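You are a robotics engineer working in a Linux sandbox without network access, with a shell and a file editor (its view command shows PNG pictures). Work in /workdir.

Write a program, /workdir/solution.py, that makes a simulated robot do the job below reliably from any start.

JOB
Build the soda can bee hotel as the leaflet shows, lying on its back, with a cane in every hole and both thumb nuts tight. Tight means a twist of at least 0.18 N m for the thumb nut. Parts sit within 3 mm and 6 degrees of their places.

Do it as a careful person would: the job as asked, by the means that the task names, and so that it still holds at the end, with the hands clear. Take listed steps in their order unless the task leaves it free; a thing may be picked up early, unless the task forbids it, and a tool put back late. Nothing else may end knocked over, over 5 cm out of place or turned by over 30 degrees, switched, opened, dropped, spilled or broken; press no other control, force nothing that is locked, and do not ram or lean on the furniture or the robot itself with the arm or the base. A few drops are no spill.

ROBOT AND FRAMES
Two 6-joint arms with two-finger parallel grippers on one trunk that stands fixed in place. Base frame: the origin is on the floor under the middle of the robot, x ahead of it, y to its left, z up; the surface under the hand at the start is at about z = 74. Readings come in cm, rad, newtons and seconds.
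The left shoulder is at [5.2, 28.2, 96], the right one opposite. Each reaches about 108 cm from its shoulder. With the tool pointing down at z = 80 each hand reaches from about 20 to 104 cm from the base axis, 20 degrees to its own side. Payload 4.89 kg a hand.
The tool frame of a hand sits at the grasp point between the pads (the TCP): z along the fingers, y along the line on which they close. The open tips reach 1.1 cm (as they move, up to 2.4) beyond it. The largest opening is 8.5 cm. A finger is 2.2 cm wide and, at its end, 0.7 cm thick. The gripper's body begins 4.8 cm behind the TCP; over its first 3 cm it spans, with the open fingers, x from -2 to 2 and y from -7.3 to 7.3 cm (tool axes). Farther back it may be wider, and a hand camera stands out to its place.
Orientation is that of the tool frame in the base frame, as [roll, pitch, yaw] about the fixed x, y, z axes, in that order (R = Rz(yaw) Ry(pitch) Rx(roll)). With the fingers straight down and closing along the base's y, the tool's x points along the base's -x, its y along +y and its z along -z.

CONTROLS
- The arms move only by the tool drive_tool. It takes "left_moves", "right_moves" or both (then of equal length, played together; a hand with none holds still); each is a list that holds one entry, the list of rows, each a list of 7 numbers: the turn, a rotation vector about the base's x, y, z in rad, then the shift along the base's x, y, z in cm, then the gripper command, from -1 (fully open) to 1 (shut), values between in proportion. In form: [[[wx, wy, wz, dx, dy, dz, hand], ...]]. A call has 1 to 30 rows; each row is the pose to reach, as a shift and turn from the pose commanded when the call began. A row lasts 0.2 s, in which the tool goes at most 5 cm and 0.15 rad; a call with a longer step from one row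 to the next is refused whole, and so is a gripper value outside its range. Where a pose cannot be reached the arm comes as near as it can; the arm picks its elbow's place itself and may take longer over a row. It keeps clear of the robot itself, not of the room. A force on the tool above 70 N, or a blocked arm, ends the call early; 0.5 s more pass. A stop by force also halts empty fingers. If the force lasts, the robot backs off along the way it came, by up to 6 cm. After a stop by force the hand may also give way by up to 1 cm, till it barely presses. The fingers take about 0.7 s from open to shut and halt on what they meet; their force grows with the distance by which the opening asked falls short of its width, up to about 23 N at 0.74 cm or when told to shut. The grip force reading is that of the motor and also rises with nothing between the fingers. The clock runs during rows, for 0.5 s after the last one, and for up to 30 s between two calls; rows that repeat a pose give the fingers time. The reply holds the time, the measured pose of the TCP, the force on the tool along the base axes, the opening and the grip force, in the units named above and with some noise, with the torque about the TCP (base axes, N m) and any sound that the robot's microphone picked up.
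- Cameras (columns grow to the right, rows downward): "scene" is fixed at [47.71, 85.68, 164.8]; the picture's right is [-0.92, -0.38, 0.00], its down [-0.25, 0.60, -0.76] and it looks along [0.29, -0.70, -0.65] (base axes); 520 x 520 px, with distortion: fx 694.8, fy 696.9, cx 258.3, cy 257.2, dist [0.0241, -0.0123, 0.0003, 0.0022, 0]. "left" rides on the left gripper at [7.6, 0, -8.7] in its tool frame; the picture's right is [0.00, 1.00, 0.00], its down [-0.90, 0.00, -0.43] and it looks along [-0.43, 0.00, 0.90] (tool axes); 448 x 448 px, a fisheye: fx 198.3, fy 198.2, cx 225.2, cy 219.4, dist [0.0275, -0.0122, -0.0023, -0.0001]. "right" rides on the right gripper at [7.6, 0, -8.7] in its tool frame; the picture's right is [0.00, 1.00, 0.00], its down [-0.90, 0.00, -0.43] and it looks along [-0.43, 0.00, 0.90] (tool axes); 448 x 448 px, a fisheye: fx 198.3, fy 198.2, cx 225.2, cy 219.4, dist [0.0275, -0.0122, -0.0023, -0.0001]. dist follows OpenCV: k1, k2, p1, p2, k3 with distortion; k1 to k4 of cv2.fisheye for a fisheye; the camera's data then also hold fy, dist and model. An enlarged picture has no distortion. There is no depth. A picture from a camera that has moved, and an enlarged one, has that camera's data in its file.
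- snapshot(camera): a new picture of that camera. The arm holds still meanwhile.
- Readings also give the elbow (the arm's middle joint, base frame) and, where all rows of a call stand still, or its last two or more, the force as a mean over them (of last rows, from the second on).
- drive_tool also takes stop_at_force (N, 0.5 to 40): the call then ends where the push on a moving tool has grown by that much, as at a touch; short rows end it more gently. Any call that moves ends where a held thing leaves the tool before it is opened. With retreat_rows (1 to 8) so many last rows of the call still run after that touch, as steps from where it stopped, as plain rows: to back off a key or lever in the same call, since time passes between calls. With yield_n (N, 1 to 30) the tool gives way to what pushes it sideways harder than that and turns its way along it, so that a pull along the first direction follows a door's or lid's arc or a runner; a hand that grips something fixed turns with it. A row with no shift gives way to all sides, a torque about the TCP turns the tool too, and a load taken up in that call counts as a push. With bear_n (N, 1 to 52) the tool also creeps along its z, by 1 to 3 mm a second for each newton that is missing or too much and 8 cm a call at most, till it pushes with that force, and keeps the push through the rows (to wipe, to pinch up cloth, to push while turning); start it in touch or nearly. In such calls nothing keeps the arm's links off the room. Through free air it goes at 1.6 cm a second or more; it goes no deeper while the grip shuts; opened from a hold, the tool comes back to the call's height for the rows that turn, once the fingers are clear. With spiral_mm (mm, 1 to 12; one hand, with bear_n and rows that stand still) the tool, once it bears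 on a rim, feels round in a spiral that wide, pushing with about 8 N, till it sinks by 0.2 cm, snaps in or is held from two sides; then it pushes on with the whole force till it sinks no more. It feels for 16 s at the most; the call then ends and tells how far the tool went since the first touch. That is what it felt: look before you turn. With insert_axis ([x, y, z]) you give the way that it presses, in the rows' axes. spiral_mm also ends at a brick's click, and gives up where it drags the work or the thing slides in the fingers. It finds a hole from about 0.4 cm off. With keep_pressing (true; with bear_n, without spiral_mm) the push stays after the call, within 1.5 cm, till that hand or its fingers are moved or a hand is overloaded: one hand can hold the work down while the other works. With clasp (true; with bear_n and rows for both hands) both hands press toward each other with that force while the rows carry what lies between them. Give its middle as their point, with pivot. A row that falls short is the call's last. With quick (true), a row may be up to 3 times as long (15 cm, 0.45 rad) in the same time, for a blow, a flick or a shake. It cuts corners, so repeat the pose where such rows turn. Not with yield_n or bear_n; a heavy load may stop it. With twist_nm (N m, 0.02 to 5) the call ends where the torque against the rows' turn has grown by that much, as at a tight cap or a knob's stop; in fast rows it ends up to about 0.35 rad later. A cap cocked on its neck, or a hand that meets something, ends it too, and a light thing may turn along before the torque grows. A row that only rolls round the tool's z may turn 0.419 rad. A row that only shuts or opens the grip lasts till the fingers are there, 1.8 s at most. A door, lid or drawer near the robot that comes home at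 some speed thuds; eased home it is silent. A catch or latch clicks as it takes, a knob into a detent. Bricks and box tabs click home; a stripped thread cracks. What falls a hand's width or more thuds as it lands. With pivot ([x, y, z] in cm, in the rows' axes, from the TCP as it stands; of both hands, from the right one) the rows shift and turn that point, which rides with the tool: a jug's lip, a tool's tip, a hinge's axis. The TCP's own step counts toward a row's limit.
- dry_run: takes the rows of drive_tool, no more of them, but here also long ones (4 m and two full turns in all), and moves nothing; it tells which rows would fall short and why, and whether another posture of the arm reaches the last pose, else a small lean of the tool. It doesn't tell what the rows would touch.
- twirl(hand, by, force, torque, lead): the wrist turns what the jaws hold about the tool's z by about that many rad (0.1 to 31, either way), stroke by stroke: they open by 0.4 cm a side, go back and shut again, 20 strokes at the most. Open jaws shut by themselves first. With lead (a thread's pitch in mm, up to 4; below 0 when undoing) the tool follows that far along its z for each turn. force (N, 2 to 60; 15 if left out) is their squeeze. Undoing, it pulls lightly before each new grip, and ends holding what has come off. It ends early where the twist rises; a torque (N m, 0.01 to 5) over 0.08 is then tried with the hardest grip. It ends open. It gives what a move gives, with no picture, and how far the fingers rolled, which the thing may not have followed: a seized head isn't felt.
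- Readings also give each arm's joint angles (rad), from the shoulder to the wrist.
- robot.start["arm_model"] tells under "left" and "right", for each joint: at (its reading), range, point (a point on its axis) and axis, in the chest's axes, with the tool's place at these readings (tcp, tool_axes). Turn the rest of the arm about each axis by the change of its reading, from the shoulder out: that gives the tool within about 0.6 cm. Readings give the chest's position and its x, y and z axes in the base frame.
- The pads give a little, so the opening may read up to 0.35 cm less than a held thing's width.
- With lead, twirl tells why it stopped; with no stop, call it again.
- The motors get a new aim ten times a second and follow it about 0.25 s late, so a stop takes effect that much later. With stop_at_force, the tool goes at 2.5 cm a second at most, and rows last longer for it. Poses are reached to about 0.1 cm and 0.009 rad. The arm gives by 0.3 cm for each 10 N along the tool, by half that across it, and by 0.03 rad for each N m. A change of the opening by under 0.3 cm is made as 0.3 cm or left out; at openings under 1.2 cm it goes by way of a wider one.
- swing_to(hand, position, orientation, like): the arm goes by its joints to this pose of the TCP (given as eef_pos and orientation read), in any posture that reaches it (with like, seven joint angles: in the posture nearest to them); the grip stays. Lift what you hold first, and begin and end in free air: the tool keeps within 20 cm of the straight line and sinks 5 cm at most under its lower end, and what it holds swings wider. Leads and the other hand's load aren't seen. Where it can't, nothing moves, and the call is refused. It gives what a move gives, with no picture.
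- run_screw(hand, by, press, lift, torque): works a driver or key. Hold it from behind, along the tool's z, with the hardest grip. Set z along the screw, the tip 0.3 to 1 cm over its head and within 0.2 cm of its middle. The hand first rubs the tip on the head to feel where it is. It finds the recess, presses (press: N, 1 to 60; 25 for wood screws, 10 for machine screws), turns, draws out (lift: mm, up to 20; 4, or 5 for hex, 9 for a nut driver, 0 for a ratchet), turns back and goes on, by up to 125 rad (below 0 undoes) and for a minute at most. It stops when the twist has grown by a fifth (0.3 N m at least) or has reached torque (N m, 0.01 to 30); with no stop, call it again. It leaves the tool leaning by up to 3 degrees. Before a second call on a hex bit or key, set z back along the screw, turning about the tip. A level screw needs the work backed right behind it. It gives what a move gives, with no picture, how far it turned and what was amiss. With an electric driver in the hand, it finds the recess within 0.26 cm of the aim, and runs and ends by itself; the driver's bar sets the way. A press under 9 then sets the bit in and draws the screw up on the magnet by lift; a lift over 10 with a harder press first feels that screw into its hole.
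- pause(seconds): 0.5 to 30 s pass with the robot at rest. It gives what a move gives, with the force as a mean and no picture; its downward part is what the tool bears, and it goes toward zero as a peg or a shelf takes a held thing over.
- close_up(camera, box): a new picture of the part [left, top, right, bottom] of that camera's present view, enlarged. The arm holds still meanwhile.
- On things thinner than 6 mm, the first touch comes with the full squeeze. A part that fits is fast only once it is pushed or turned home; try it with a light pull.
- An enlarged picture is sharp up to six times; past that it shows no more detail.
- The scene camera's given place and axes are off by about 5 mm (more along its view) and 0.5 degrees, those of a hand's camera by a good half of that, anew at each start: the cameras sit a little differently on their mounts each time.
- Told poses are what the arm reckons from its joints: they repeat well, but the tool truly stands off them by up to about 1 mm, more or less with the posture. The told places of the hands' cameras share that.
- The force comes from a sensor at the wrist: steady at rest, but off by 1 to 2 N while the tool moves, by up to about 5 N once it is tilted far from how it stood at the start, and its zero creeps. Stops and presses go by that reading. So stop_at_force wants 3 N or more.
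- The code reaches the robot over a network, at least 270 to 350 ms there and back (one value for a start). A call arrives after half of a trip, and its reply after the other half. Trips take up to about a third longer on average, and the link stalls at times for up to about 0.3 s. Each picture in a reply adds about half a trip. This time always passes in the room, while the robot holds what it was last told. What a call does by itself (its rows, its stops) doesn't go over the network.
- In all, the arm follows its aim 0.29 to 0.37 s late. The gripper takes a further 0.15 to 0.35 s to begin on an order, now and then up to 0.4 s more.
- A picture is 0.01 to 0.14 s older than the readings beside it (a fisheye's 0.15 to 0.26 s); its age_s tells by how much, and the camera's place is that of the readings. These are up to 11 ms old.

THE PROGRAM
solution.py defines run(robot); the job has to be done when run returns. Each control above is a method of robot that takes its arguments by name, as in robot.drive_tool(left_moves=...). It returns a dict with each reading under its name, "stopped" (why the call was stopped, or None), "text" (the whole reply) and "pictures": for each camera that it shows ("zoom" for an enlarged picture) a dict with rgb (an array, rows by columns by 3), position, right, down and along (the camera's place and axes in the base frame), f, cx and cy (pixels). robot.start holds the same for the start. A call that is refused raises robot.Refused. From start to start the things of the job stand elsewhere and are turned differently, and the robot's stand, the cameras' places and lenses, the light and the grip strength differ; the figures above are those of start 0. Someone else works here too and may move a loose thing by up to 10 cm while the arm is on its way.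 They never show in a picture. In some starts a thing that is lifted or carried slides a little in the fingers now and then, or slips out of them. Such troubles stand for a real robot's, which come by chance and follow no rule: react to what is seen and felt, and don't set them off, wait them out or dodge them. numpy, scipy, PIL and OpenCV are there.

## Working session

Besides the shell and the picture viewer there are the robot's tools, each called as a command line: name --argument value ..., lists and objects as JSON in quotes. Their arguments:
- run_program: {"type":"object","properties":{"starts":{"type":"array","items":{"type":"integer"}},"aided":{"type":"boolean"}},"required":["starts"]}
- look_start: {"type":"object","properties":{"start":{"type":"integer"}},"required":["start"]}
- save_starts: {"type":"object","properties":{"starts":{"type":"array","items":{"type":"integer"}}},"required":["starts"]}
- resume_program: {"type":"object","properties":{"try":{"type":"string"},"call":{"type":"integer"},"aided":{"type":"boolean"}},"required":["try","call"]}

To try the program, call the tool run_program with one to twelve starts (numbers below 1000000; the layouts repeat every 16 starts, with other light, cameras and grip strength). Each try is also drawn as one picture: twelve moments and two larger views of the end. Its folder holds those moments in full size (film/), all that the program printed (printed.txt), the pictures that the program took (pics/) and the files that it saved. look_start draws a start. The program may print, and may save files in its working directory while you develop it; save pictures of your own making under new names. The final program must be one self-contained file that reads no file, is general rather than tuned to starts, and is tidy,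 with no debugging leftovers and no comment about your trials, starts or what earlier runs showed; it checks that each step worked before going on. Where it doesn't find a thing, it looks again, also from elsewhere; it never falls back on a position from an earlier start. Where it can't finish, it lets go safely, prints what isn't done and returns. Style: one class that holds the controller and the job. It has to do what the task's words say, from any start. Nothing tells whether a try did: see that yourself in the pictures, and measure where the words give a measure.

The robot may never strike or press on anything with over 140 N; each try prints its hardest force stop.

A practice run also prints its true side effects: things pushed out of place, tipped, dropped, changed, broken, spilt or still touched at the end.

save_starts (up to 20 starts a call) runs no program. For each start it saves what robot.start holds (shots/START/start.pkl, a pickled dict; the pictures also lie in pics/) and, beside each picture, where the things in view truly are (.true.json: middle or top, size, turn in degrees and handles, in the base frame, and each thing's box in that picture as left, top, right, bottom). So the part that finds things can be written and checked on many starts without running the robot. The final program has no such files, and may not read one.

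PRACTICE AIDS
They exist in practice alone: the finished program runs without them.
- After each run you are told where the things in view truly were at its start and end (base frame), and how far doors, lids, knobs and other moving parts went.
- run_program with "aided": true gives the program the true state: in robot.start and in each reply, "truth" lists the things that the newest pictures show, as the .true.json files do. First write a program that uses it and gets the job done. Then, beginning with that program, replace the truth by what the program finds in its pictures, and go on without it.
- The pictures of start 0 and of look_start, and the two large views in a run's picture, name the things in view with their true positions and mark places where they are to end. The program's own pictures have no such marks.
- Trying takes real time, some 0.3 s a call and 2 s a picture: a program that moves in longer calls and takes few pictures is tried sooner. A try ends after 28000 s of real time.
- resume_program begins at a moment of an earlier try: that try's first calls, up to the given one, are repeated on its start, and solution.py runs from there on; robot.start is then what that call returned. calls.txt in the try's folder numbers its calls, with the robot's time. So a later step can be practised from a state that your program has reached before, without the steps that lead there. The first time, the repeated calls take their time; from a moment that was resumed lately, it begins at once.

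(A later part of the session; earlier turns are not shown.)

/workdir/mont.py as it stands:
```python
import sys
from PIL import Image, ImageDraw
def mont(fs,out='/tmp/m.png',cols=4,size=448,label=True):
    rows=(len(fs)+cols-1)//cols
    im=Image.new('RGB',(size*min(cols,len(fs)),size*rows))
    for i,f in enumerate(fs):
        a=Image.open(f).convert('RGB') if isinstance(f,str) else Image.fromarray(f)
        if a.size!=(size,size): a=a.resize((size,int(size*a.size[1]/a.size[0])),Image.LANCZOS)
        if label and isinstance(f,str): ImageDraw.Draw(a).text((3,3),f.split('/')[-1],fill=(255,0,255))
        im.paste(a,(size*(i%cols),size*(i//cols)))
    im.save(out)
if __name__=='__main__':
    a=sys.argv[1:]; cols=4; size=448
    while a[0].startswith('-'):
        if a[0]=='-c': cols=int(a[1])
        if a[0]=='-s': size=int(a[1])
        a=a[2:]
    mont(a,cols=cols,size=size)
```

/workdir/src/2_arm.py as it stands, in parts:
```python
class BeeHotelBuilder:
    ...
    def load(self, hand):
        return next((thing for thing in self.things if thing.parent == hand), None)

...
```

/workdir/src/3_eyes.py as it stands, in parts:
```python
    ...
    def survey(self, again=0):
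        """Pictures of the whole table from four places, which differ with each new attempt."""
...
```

```bash
cd /workdir; d=$(ls -d runs/* | tail -1); cat $d/calls.txt | tr '\n' ';'; python3 mont.py $d/pics/*zoom.png; python3 -c "
import pickle; D=pickle.load(open('$d/survey.pkl','rb')); print([round(p.f) for p in D['pics']]); print(D['state']['arms']); print(D['state']['mount'])"
```

```text
1 1.2 s pause;2 1.6 s snapshot;3 2.1 s snapshot;4 5.3 s drive_tool;5 7.9 s drive_tool;6 8.3 s close_up;7 8.8 s close_up;8 12.2 s drive_tool;9 12.6 s close_up;10 13.1 s close_up;11 17.1 s drive_tool;12 19.7 s drive_tool;13 20.1 s close_up;14 20.6 s close_up;15 24.0 s drive_tool;16 24.3 s close_up;17 24.9 s close_up;[375, 367, 362, 374, 368, 375, 374, 366]
{'right': namespace(base=array([  6.  , -42.  ,  96.01]), span=np.float64(81.71144115217263), offset=np.float64(13.40129988792375), link=np.float64(9.995825419119344), tool=np.float64(24.20535883161748)), 'left': namespace(base=array([ 6.  , 42.  , 96.01]), span=np.float64(81.70280416140395), offset=np.float64(-13.406826066820003), link=np.float64(9.995280097626084), tool=np.float64(24.200880516601046))}
{'right': array([[-1.06976159e-04, -9.02686949e-01, -4.30297875e-01,
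         7.59596074e+00],
       [ 9.99999595e-01, -4.80910908e-04,  7.60254473e-04,
         6.69136901e-02],
       [-8.93206732e-04, -4.30297620e-01,  9.02686635e-01,
        -8.67729238e+00],
       [ 0.00000000e+00,  0.00000000e+00,  0.00000000e+00,
         1.00000000e+00]]), 'left': array([[-7.60185409e-05, -9.02457155e-01, -4.30779617e-01,
         7.66998680e+00],
       [ 9.99999918e-01,  1.02985826e-04, -3.92216400e-04,
         2.97432166e-02],
       [ 3.98322691e-04, -4.30779611e-01,  9.02457073e-01,
        -8.76998391e+00],
       [ 0.00000000e+00,  0.00000000e+00,  0.00000000e+00,
         1.00000000e+00]])}
```

View /tmp/m.png

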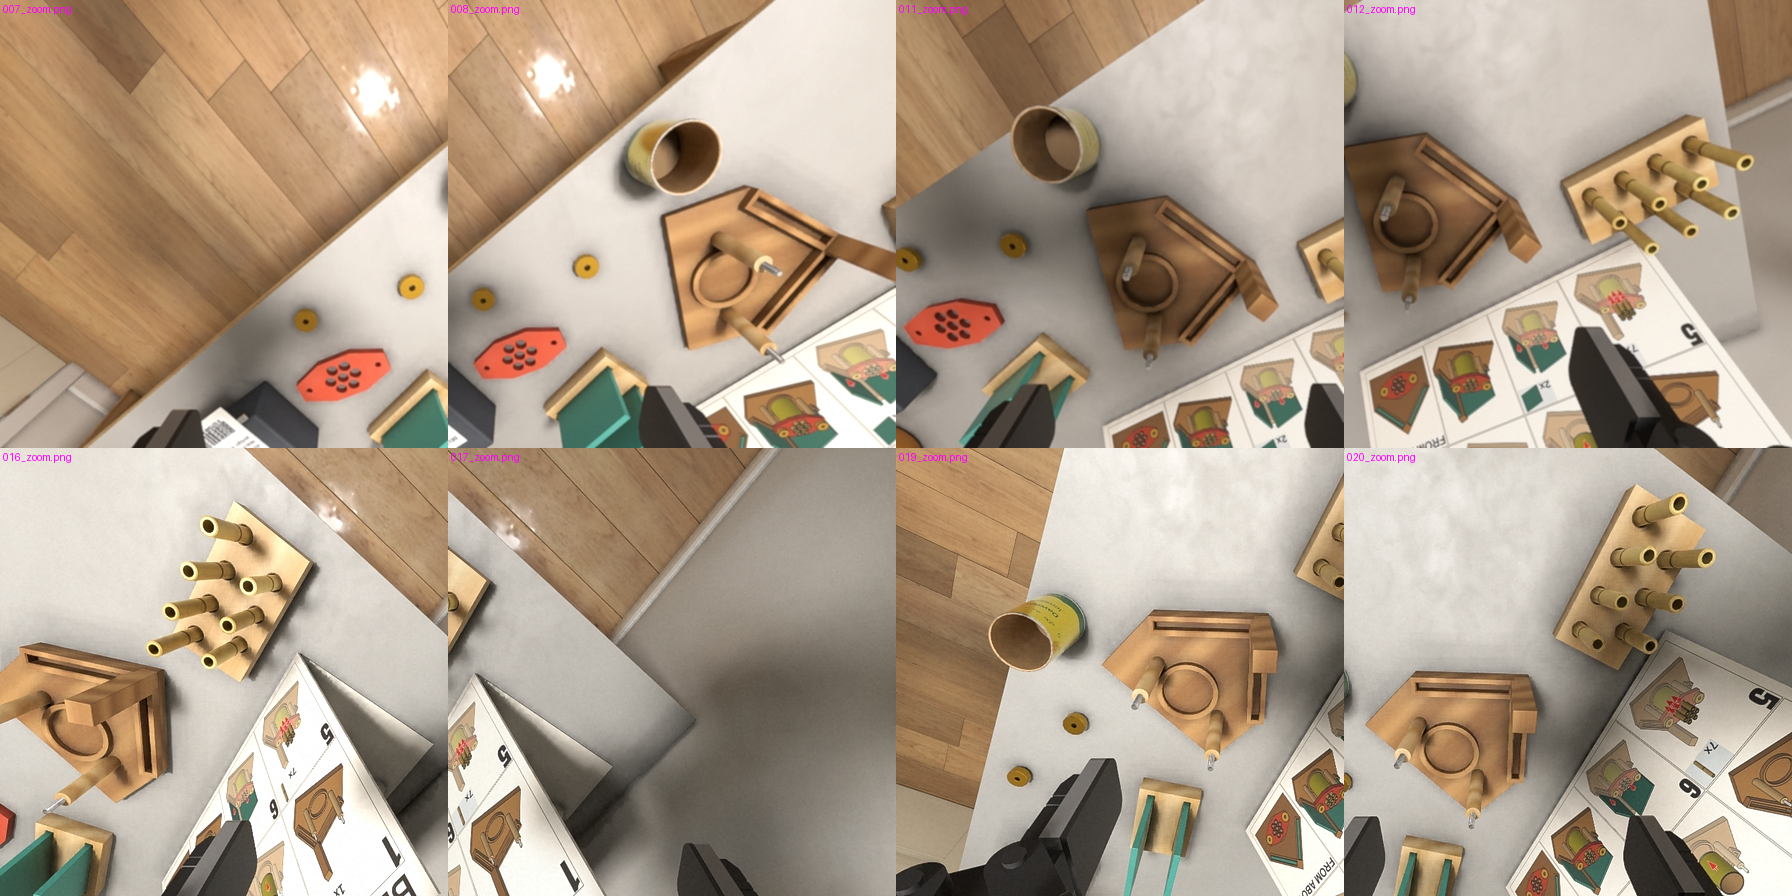

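```bash
cd /workdir; ls; ls src dev runs; wc -l src/*.py
```

```text
dev
mk.sh
mont.py
pics
runs
shots
solution.py
src
start0
dev:
base.py
c1.py
e1.py
e2.py
e3.py
e4.py
e5.py
fit.py
g1.py
g2.py
g3.py
g4.py
g5.py
p_board.pkl
p_left.pkl
p_plate.pkl
util.py

runs:
002_start3
003_start3
004_start10
005_start10
006_start10
007_start10
008_start1
009_start9

src:
1_shapes.py
2_arm.py
3_eyes.py
  246 src/1_shapes.py
  143 src/2_arm.py
  312 src/3_eyes.py
  701 total
```

```bash
cd /workdir; cat src/1_shapes.py
```

```text
"""Builds the soda can bee hotel: can sleeve, face plate, two thumb nuts, seven canes, two roof boards.

Lengths are in cm and poses are 4 x 4 matrices. Things are found by their colours, measured by laying
the edges of their models over close-ups of the hand cameras, and set in place under a force guard.
"""
from types import SimpleNamespace

import cv2
import numpy as np
from numpy.linalg import inv, norm
from scipy.spatial.transform import Rotation

HANDS = ("right", "left")
TABLE = 74.0
TRAVEL = TABLE + 14.0                      # hand and load travel above this height
DOWN = np.diag([-1.0, 1.0, -1.0])          # the tool's axes with the fingers down
ROLL_LIMIT = 2.9                           # of the last joint, either way
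SEEN = 0.55                                # share of a model's edges that a picture has to show
STUD_X, HOLE_PITCH, RIDGE_Y = 4.778, 1.711, 11.45
FLOOR_Z, PLATE_Z, NUT_Z, RIDGE_Z = 1.5, 10.0, 11.2, 12.3
CANE_LENGTH, ROOF_HEIGHT, THREAD_PITCH = 10.4, 10.8, 0.1
NUT_TORQUE = 0.32


def rot(vector):
    return Rotation.from_rotvec(vector).as_matrix()


def rotvec(matrix):
    return Rotation.from_matrix(matrix).as_rotvec()


def frame(position=(0, 0, 0), axes=np.eye(3)):
    position, axes = np.asarray(position, float), np.asarray(axes)
    pose = np.zeros(np.broadcast_shapes(position.shape[:-1], axes.shape[:-2]) + (4, 4))
    pose[..., :3, :3], pose[..., :3, 3], pose[..., 3, 3] = axes, position, 1
    return pose


def flat(x=0.0, y=0.0, z=0.0, yaw=0.0):
    return frame((x, y, z), rot([0, 0, yaw]))


def twist(vector):
    return frame(vector[..., :3], rot(vector[..., 3:]))


def spins(count):
    return np.array([flat(yaw=2 * np.pi * k / count) for k in range(count)])


def hand_pose(position, yaw=0.0, lean=0.0):
    """A tool pose: yaw runs from the camera to the fingers, which lean away from the camera."""
    return frame(position, rot([0, 0, yaw]) @ rot([0, -lean, 0]) @ DOWN)


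def carry(pose, points):
    points = np.asarray(points, float)
    shift = pose[..., :3, 3] if points.ndim == 1 else pose[..., None, :3, 3]
    return points @ np.swapaxes(pose[..., :3, :3], -1, -2) + shift


def wrap(angle):
    return (angle + np.pi) % (2 * np.pi) - np.pi


def yaw_of(pose):
    return np.arctan2(pose[1, 0], pose[0, 0])


def ramp(value, low, high):
    return np.clip((value - low) / (high - low), 0, 1)


def segment(start, end, count):
    """Samples of a straight edge, each a point and a tangent."""
    start, end = np.asarray(start, float), np.asarray(end, float)
    share = 0.05 + 0.9 * (np.arange(count) + 0.5) / count
    return np.c_[start + share[:, None] * (end - start), np.tile((end - start) / norm(end - start), (count, 1))]


def outline(corners, z, spacing=0.7, closed=True):
    corners = np.asarray(corners, float)
    pairs = list(zip(corners, np.roll(corners, -1, 0)))[:None if closed else -1]
    return np.vstack([segment((*a, z), (*b, z), max(4, int(norm(b - a) / spacing))) for a, b in pairs])


def uprights(corners, low, high, count):
    return np.vstack([segment((*corner, low), (*corner, high), count) for corner in corners])


def circle(x, y, z, radius, count):
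    angle = np.arange(count) * 2 * np.pi / count
    cos, sin = np.cos(angle), np.sin(angle)
    return np.c_[x + radius * cos, y + radius * sin, np.full(count, z), -sin, cos, np.zeros(count)]


def flanks(rod, eye):
    """The two lines that bound an upright rod as seen from the eye."""
    x, y, radius, low, high, count = rod
    away = eye[:2] - (x, y)
    angles = np.arctan2(away[1], away[0]) + np.array([-1, 1]) * np.arccos(min(1, radius / norm(away)))
    return uprights(np.c_[x + radius * np.cos(angles), y + radius * np.sin(angles)], low, high, count)


def disc(x, y, radius, count=14):
    return circle(x, y, 0, radius, count)[:, :2]


def oblong(half_x, half_y):
    return np.array([(-half_x, -half_y), (half_x, -half_y), (half_x, half_y), (-half_x, half_y)])


def prism(corners, low, high):
    """A convex solid as sixteen planes (n, d), with n . p <= d inside."""
    corners = np.asarray(corners, float)
    side = np.roll(corners, -1, 0) - corners
    normal = np.c_[side[:, 1], -side[:, 0]] / norm(side, axis=1)[:, None]
    normal *= np.sign(((corners - corners.mean(0)) * normal).sum(1))[:, None]
    walls = np.c_[normal, np.zeros(len(normal)), (normal * corners).sum(1)]
    return np.resize(np.vstack([walls, [0, 0, 1, high], [0, 0, -1, -low]]), (16, 4))


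def carry_solids(pose, solids):
    normal = solids[..., :3] @ pose[:3, :3].T
    return np.concatenate([normal, (solids[..., 3] + normal @ pose[:3, 3])[..., None]], -1)


def outside(points, solids):
    """How far each point lies outside the nearest of the solids."""
    return np.min([(points @ solid[:, :3].T - solid[:, 3]).max(-1) for solid in solids], 0)


def hidden(points, eye, solids):
    slope = np.tensordot(eye - points, solids[..., :3], (1, 2))
    room = solids[..., 3] - 0.03 - np.tensordot(points, solids[..., :3], (1, 2))
    share = room / np.where(abs(slope) < 1e-9, 1e-9, slope)
    enter = np.where(slope <= -1e-9, share, 0).max(2).clip(0)
    leave = np.where(slope > -1e-9, share, 1).min(2).clip(None, 1)
    return (enter < leave).any(1)


def patch(corners, z, spacing, near, far=-np.inf):
    """Grid points at height z that lie between far and near outside a convex outline."""
    steps = np.arange(-16, 16.01, spacing)
    points = np.stack(np.meshgrid(steps, steps, [z]), -1).reshape(-1, 3)
    gap = outside(points, [prism(corners, -99, 99)])
    return points[(gap <= near) & (gap > far)]


def axis_points(x, y, heights):
    return np.array([(x, y, z) for z in heights], float)


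def model(edges, solids, colours, rods=(), turns=1, around=None):
    edges = np.vstack(edges)
    points = np.vstack([edges[:, :3], *colours.values()]
                       + [circle(x, y, z, radius, 6)[:, :3] for x, y, radius, low, high, _ in rods
                          for z in np.linspace(low, high, 4)])
    return SimpleNamespace(edges=edges, solids=np.array(solids), colours=colours, rods=rods, turns=turns,
                           around=around, points=points, middle=(points.min(0) + points.max(0)) / 2)


def slope_point(side, along, inward):
    """A place on the back board, measured from its apex along a roof slope and in from it."""
    return np.array([side * (along - inward), -(along + inward)]) * np.sqrt(0.5) + (0, 13.0)


PENTAGON = np.array([(-9.07, -4.98), (9.07, -4.98), (9.07, 3.92), (0, 12.99), (-9.07, 3.92)])
OCTAGON = np.array([(6.1, 1.3), (2.2, 3), (-2.2, 3), (-6.1, 1.3), (-6.1, -1.3), (-2.2, -3), (2.2, -3), (6.1, -1.3)])
HOLES = np.vstack([[0, 0], disc(0, 0, HOLE_PITCH, 6)])
HOLDER_HOLES = [(x, -1.95) for x in (-5.25, -1.75, 1.75, 5.25)] + [(x, 1.95) for x in (-3.5, 0, 3.5)]


def board_model():
    """The back board: its origin is under the ring's middle and its y points to the ridge post."""
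    ridge = disc(0, RIDGE_Y, 1.46, 4)
    edges = [outline(PENTAGON[[4, 0, 1, 2]], 1.42, closed=False), outline(PENTAGON, 0.04, 1.2),
             outline(ridge, 12.22, 0.35), uprights(ridge, 3.3, 12.2, 10),
             circle(0, 0, 2.31, 2.95, 36), circle(0, 0, 2.31, 3.6, 36)]
    solids, rods = [prism(PENTAGON, 0, 1.42), prism(ridge, 0, 12.22)], []
    for side in (-1, 1):
        rail = [slope_point(side, *at) for at in ((2.1, 0.015), (12.92, 0.015), (12.92, 2.13), (2.1, 2.13))]
        slot = [slope_point(side, *at) for at in ((2.29, 0.65), (12.33, 0.65), (12.33, 1.51), (2.29, 1.51))]
        x = side * STUD_X
        edges += [outline(rail, 2.79, closed=False), outline(slot, 2.79),
                  circle(x, 0, PLATE_Z, 0.785, 18), circle(x, 0, 12.33, 0.2, 10)]
        solids += [prism(rail, 0, 2.79), prism(disc(x, 0, 0.785), 0, PLATE_Z), prism(disc(x, 0, 0.2), 0, 12.33)]
        rods += [(x, 0, 0.785, 3.5, 9.7, 8), (x, 0, 0.29, 10.3, 12.1, 5)]
    colours = {"warm": patch(PENTAGON, 1.5, 2.0, -0.5), "colour": axis_points(0, RIDGE_Y, (7, 9, 11))}
    return model(edges, solids, colours, rods, around=patch(PENTAGON, 0, 1.0, 1.4, 0.7))


def block_model(half_x, half_y, height):
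    corners = oblong(half_x, half_y)
    return model([outline(corners, height), outline(corners, 0.04, 1.2)], [prism(corners, 0, height)],
                 {"warm": patch(corners, height, 1.6, -0.4)}, around=patch(corners, 0, 1.0, 1.5, 0.5))


MODELS = {
    "back board": board_model(),
    "cane holder": block_model(7.0, 3.8, 3.0),
    "roof rack": block_model(6.0, 4.2, 2.4),
    "can sleeve": model(
        [circle(0, 0, 8.5, 2.9, 44), circle(0, 0, 8.5, 2.69, 44), circle(0, 0, 0.1, 2.85, 30)],
        [prism(disc(0, 0, 2.85), 0, 8.5)],
        {"colour": np.vstack([circle(0, 0, z, 2.3, 10)[:, :3] for z in (1, 8)]),
         "yellow": circle(0, 0, 3, 2.6, 12)[:, :3]},
        [(0, 0, 2.89, 0.6, 8.0, 16)], 24, np.vstack([circle(0, 0, z, 3.7, 16)[:, :3] for z in (0, 8)])),
    "face plate": model(
        [outline(OCTAGON, 1.2, 0.4), outline(OCTAGON, 0.04, 1.0)]
        + [circle(x, y, 1.17, 0.7, 14) for x, y in HOLES] + [circle(x, 0, 1.17, 0.36, 10) for x in (-STUD_X, STUD_X)],
        [prism(OCTAGON, 0, 1.2)],
        {"red": patch(OCTAGON, 1.2, 0.8, -0.2, -0.9)}, (), 2, patch(OCTAGON, 0, 0.8, 1.3, 0.6)),
    "thumb nut": model(
        [circle(0, 0, 1.38, 1.36, 42), circle(0, 0, 1.4, 0.38, 20), circle(0, 0, 0.4, 1.36, 28)],
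        [prism(disc(0, 0, 1.36), 0.4, 1.38)],
        {"yellow": circle(0, 0, 1.2, 0.9, 10)[:, :3]}, (), 28, circle(0, 0, 0.6, 2.2, 16)[:, :3]),
    "cane": model(
        [circle(0, 0, CANE_LENGTH, 0.39, 18), circle(0, 0, CANE_LENGTH - 0.07, 0.635, 20), circle(0, 0, 0.07, 0.63, 20)],
        [prism(disc(0, 0, 0.635), 0, CANE_LENGTH)],
        {"colour": axis_points(0, 0, (5.5, 7.5, 9.5))}, [(0, 0, 0.637, 0.2, CANE_LENGTH - 0.2, 20)], 24),
    "roof board": model(
        [outline(oblong(4.97, 0.385), z, 0.4) for z in (0.02, ROOF_HEIGHT - 0.02)]
        + [uprights(oblong(4.97, 0.385), 0, ROOF_HEIGHT, 18)],
        [prism(oblong(4.97, 0.385), 0.02, ROOF_HEIGHT - 0.02)],
        {"teal": np.vstack([axis_points(x, 0, (3.5, 7, 10)) for x in (-4.4, -1.5, 1.5, 4.4)])}, (), 2),
}


def tip_reach(gap):
    """How far the finger tips reach beyond the TCP at an opening."""
    return np.sqrt(5.7 ** 2 - (gap / 2 - 0.6) ** 2) - 3.3


def gripper_solids(gap):
    """Fingers, links, palm and wrist in the tool's frame; the last solid is the camera."""
    half, tip = gap / 2, tip_reach(gap)
    finger = np.array([(half, tip), (half + 0.75, tip), (half + 1.45, tip - 3.8), (half, tip - 3.8)])
    links = np.array([(0.6, -7.7), (half + 0.1, tip - 4.0), (half + 1.45, tip - 3.6), (half + 3.3, tip - 4.9),
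                      (max(6.9, half + 3.3), -7.5), (6.9, -14), (0.6, -14)])
    sideways = frame(axes=[[0, 0, 1], [1, 0, 0], [0, 1, 0]])
    solids = [carry_solids(sideways, prism(corners * (side, 1), -width, width))
              for side in (-1, 1) for corners, width in ((finger, 1.13), (links, 2.0))]
    return np.array(solids + [prism(oblong(2.1, 3.2), -9, -4.8), prism(disc(0, 0, 3.9), -30, -7.6),
                              prism(oblong(4.0, 2.2) + (6.8, 0), -20, -7.4)])
```

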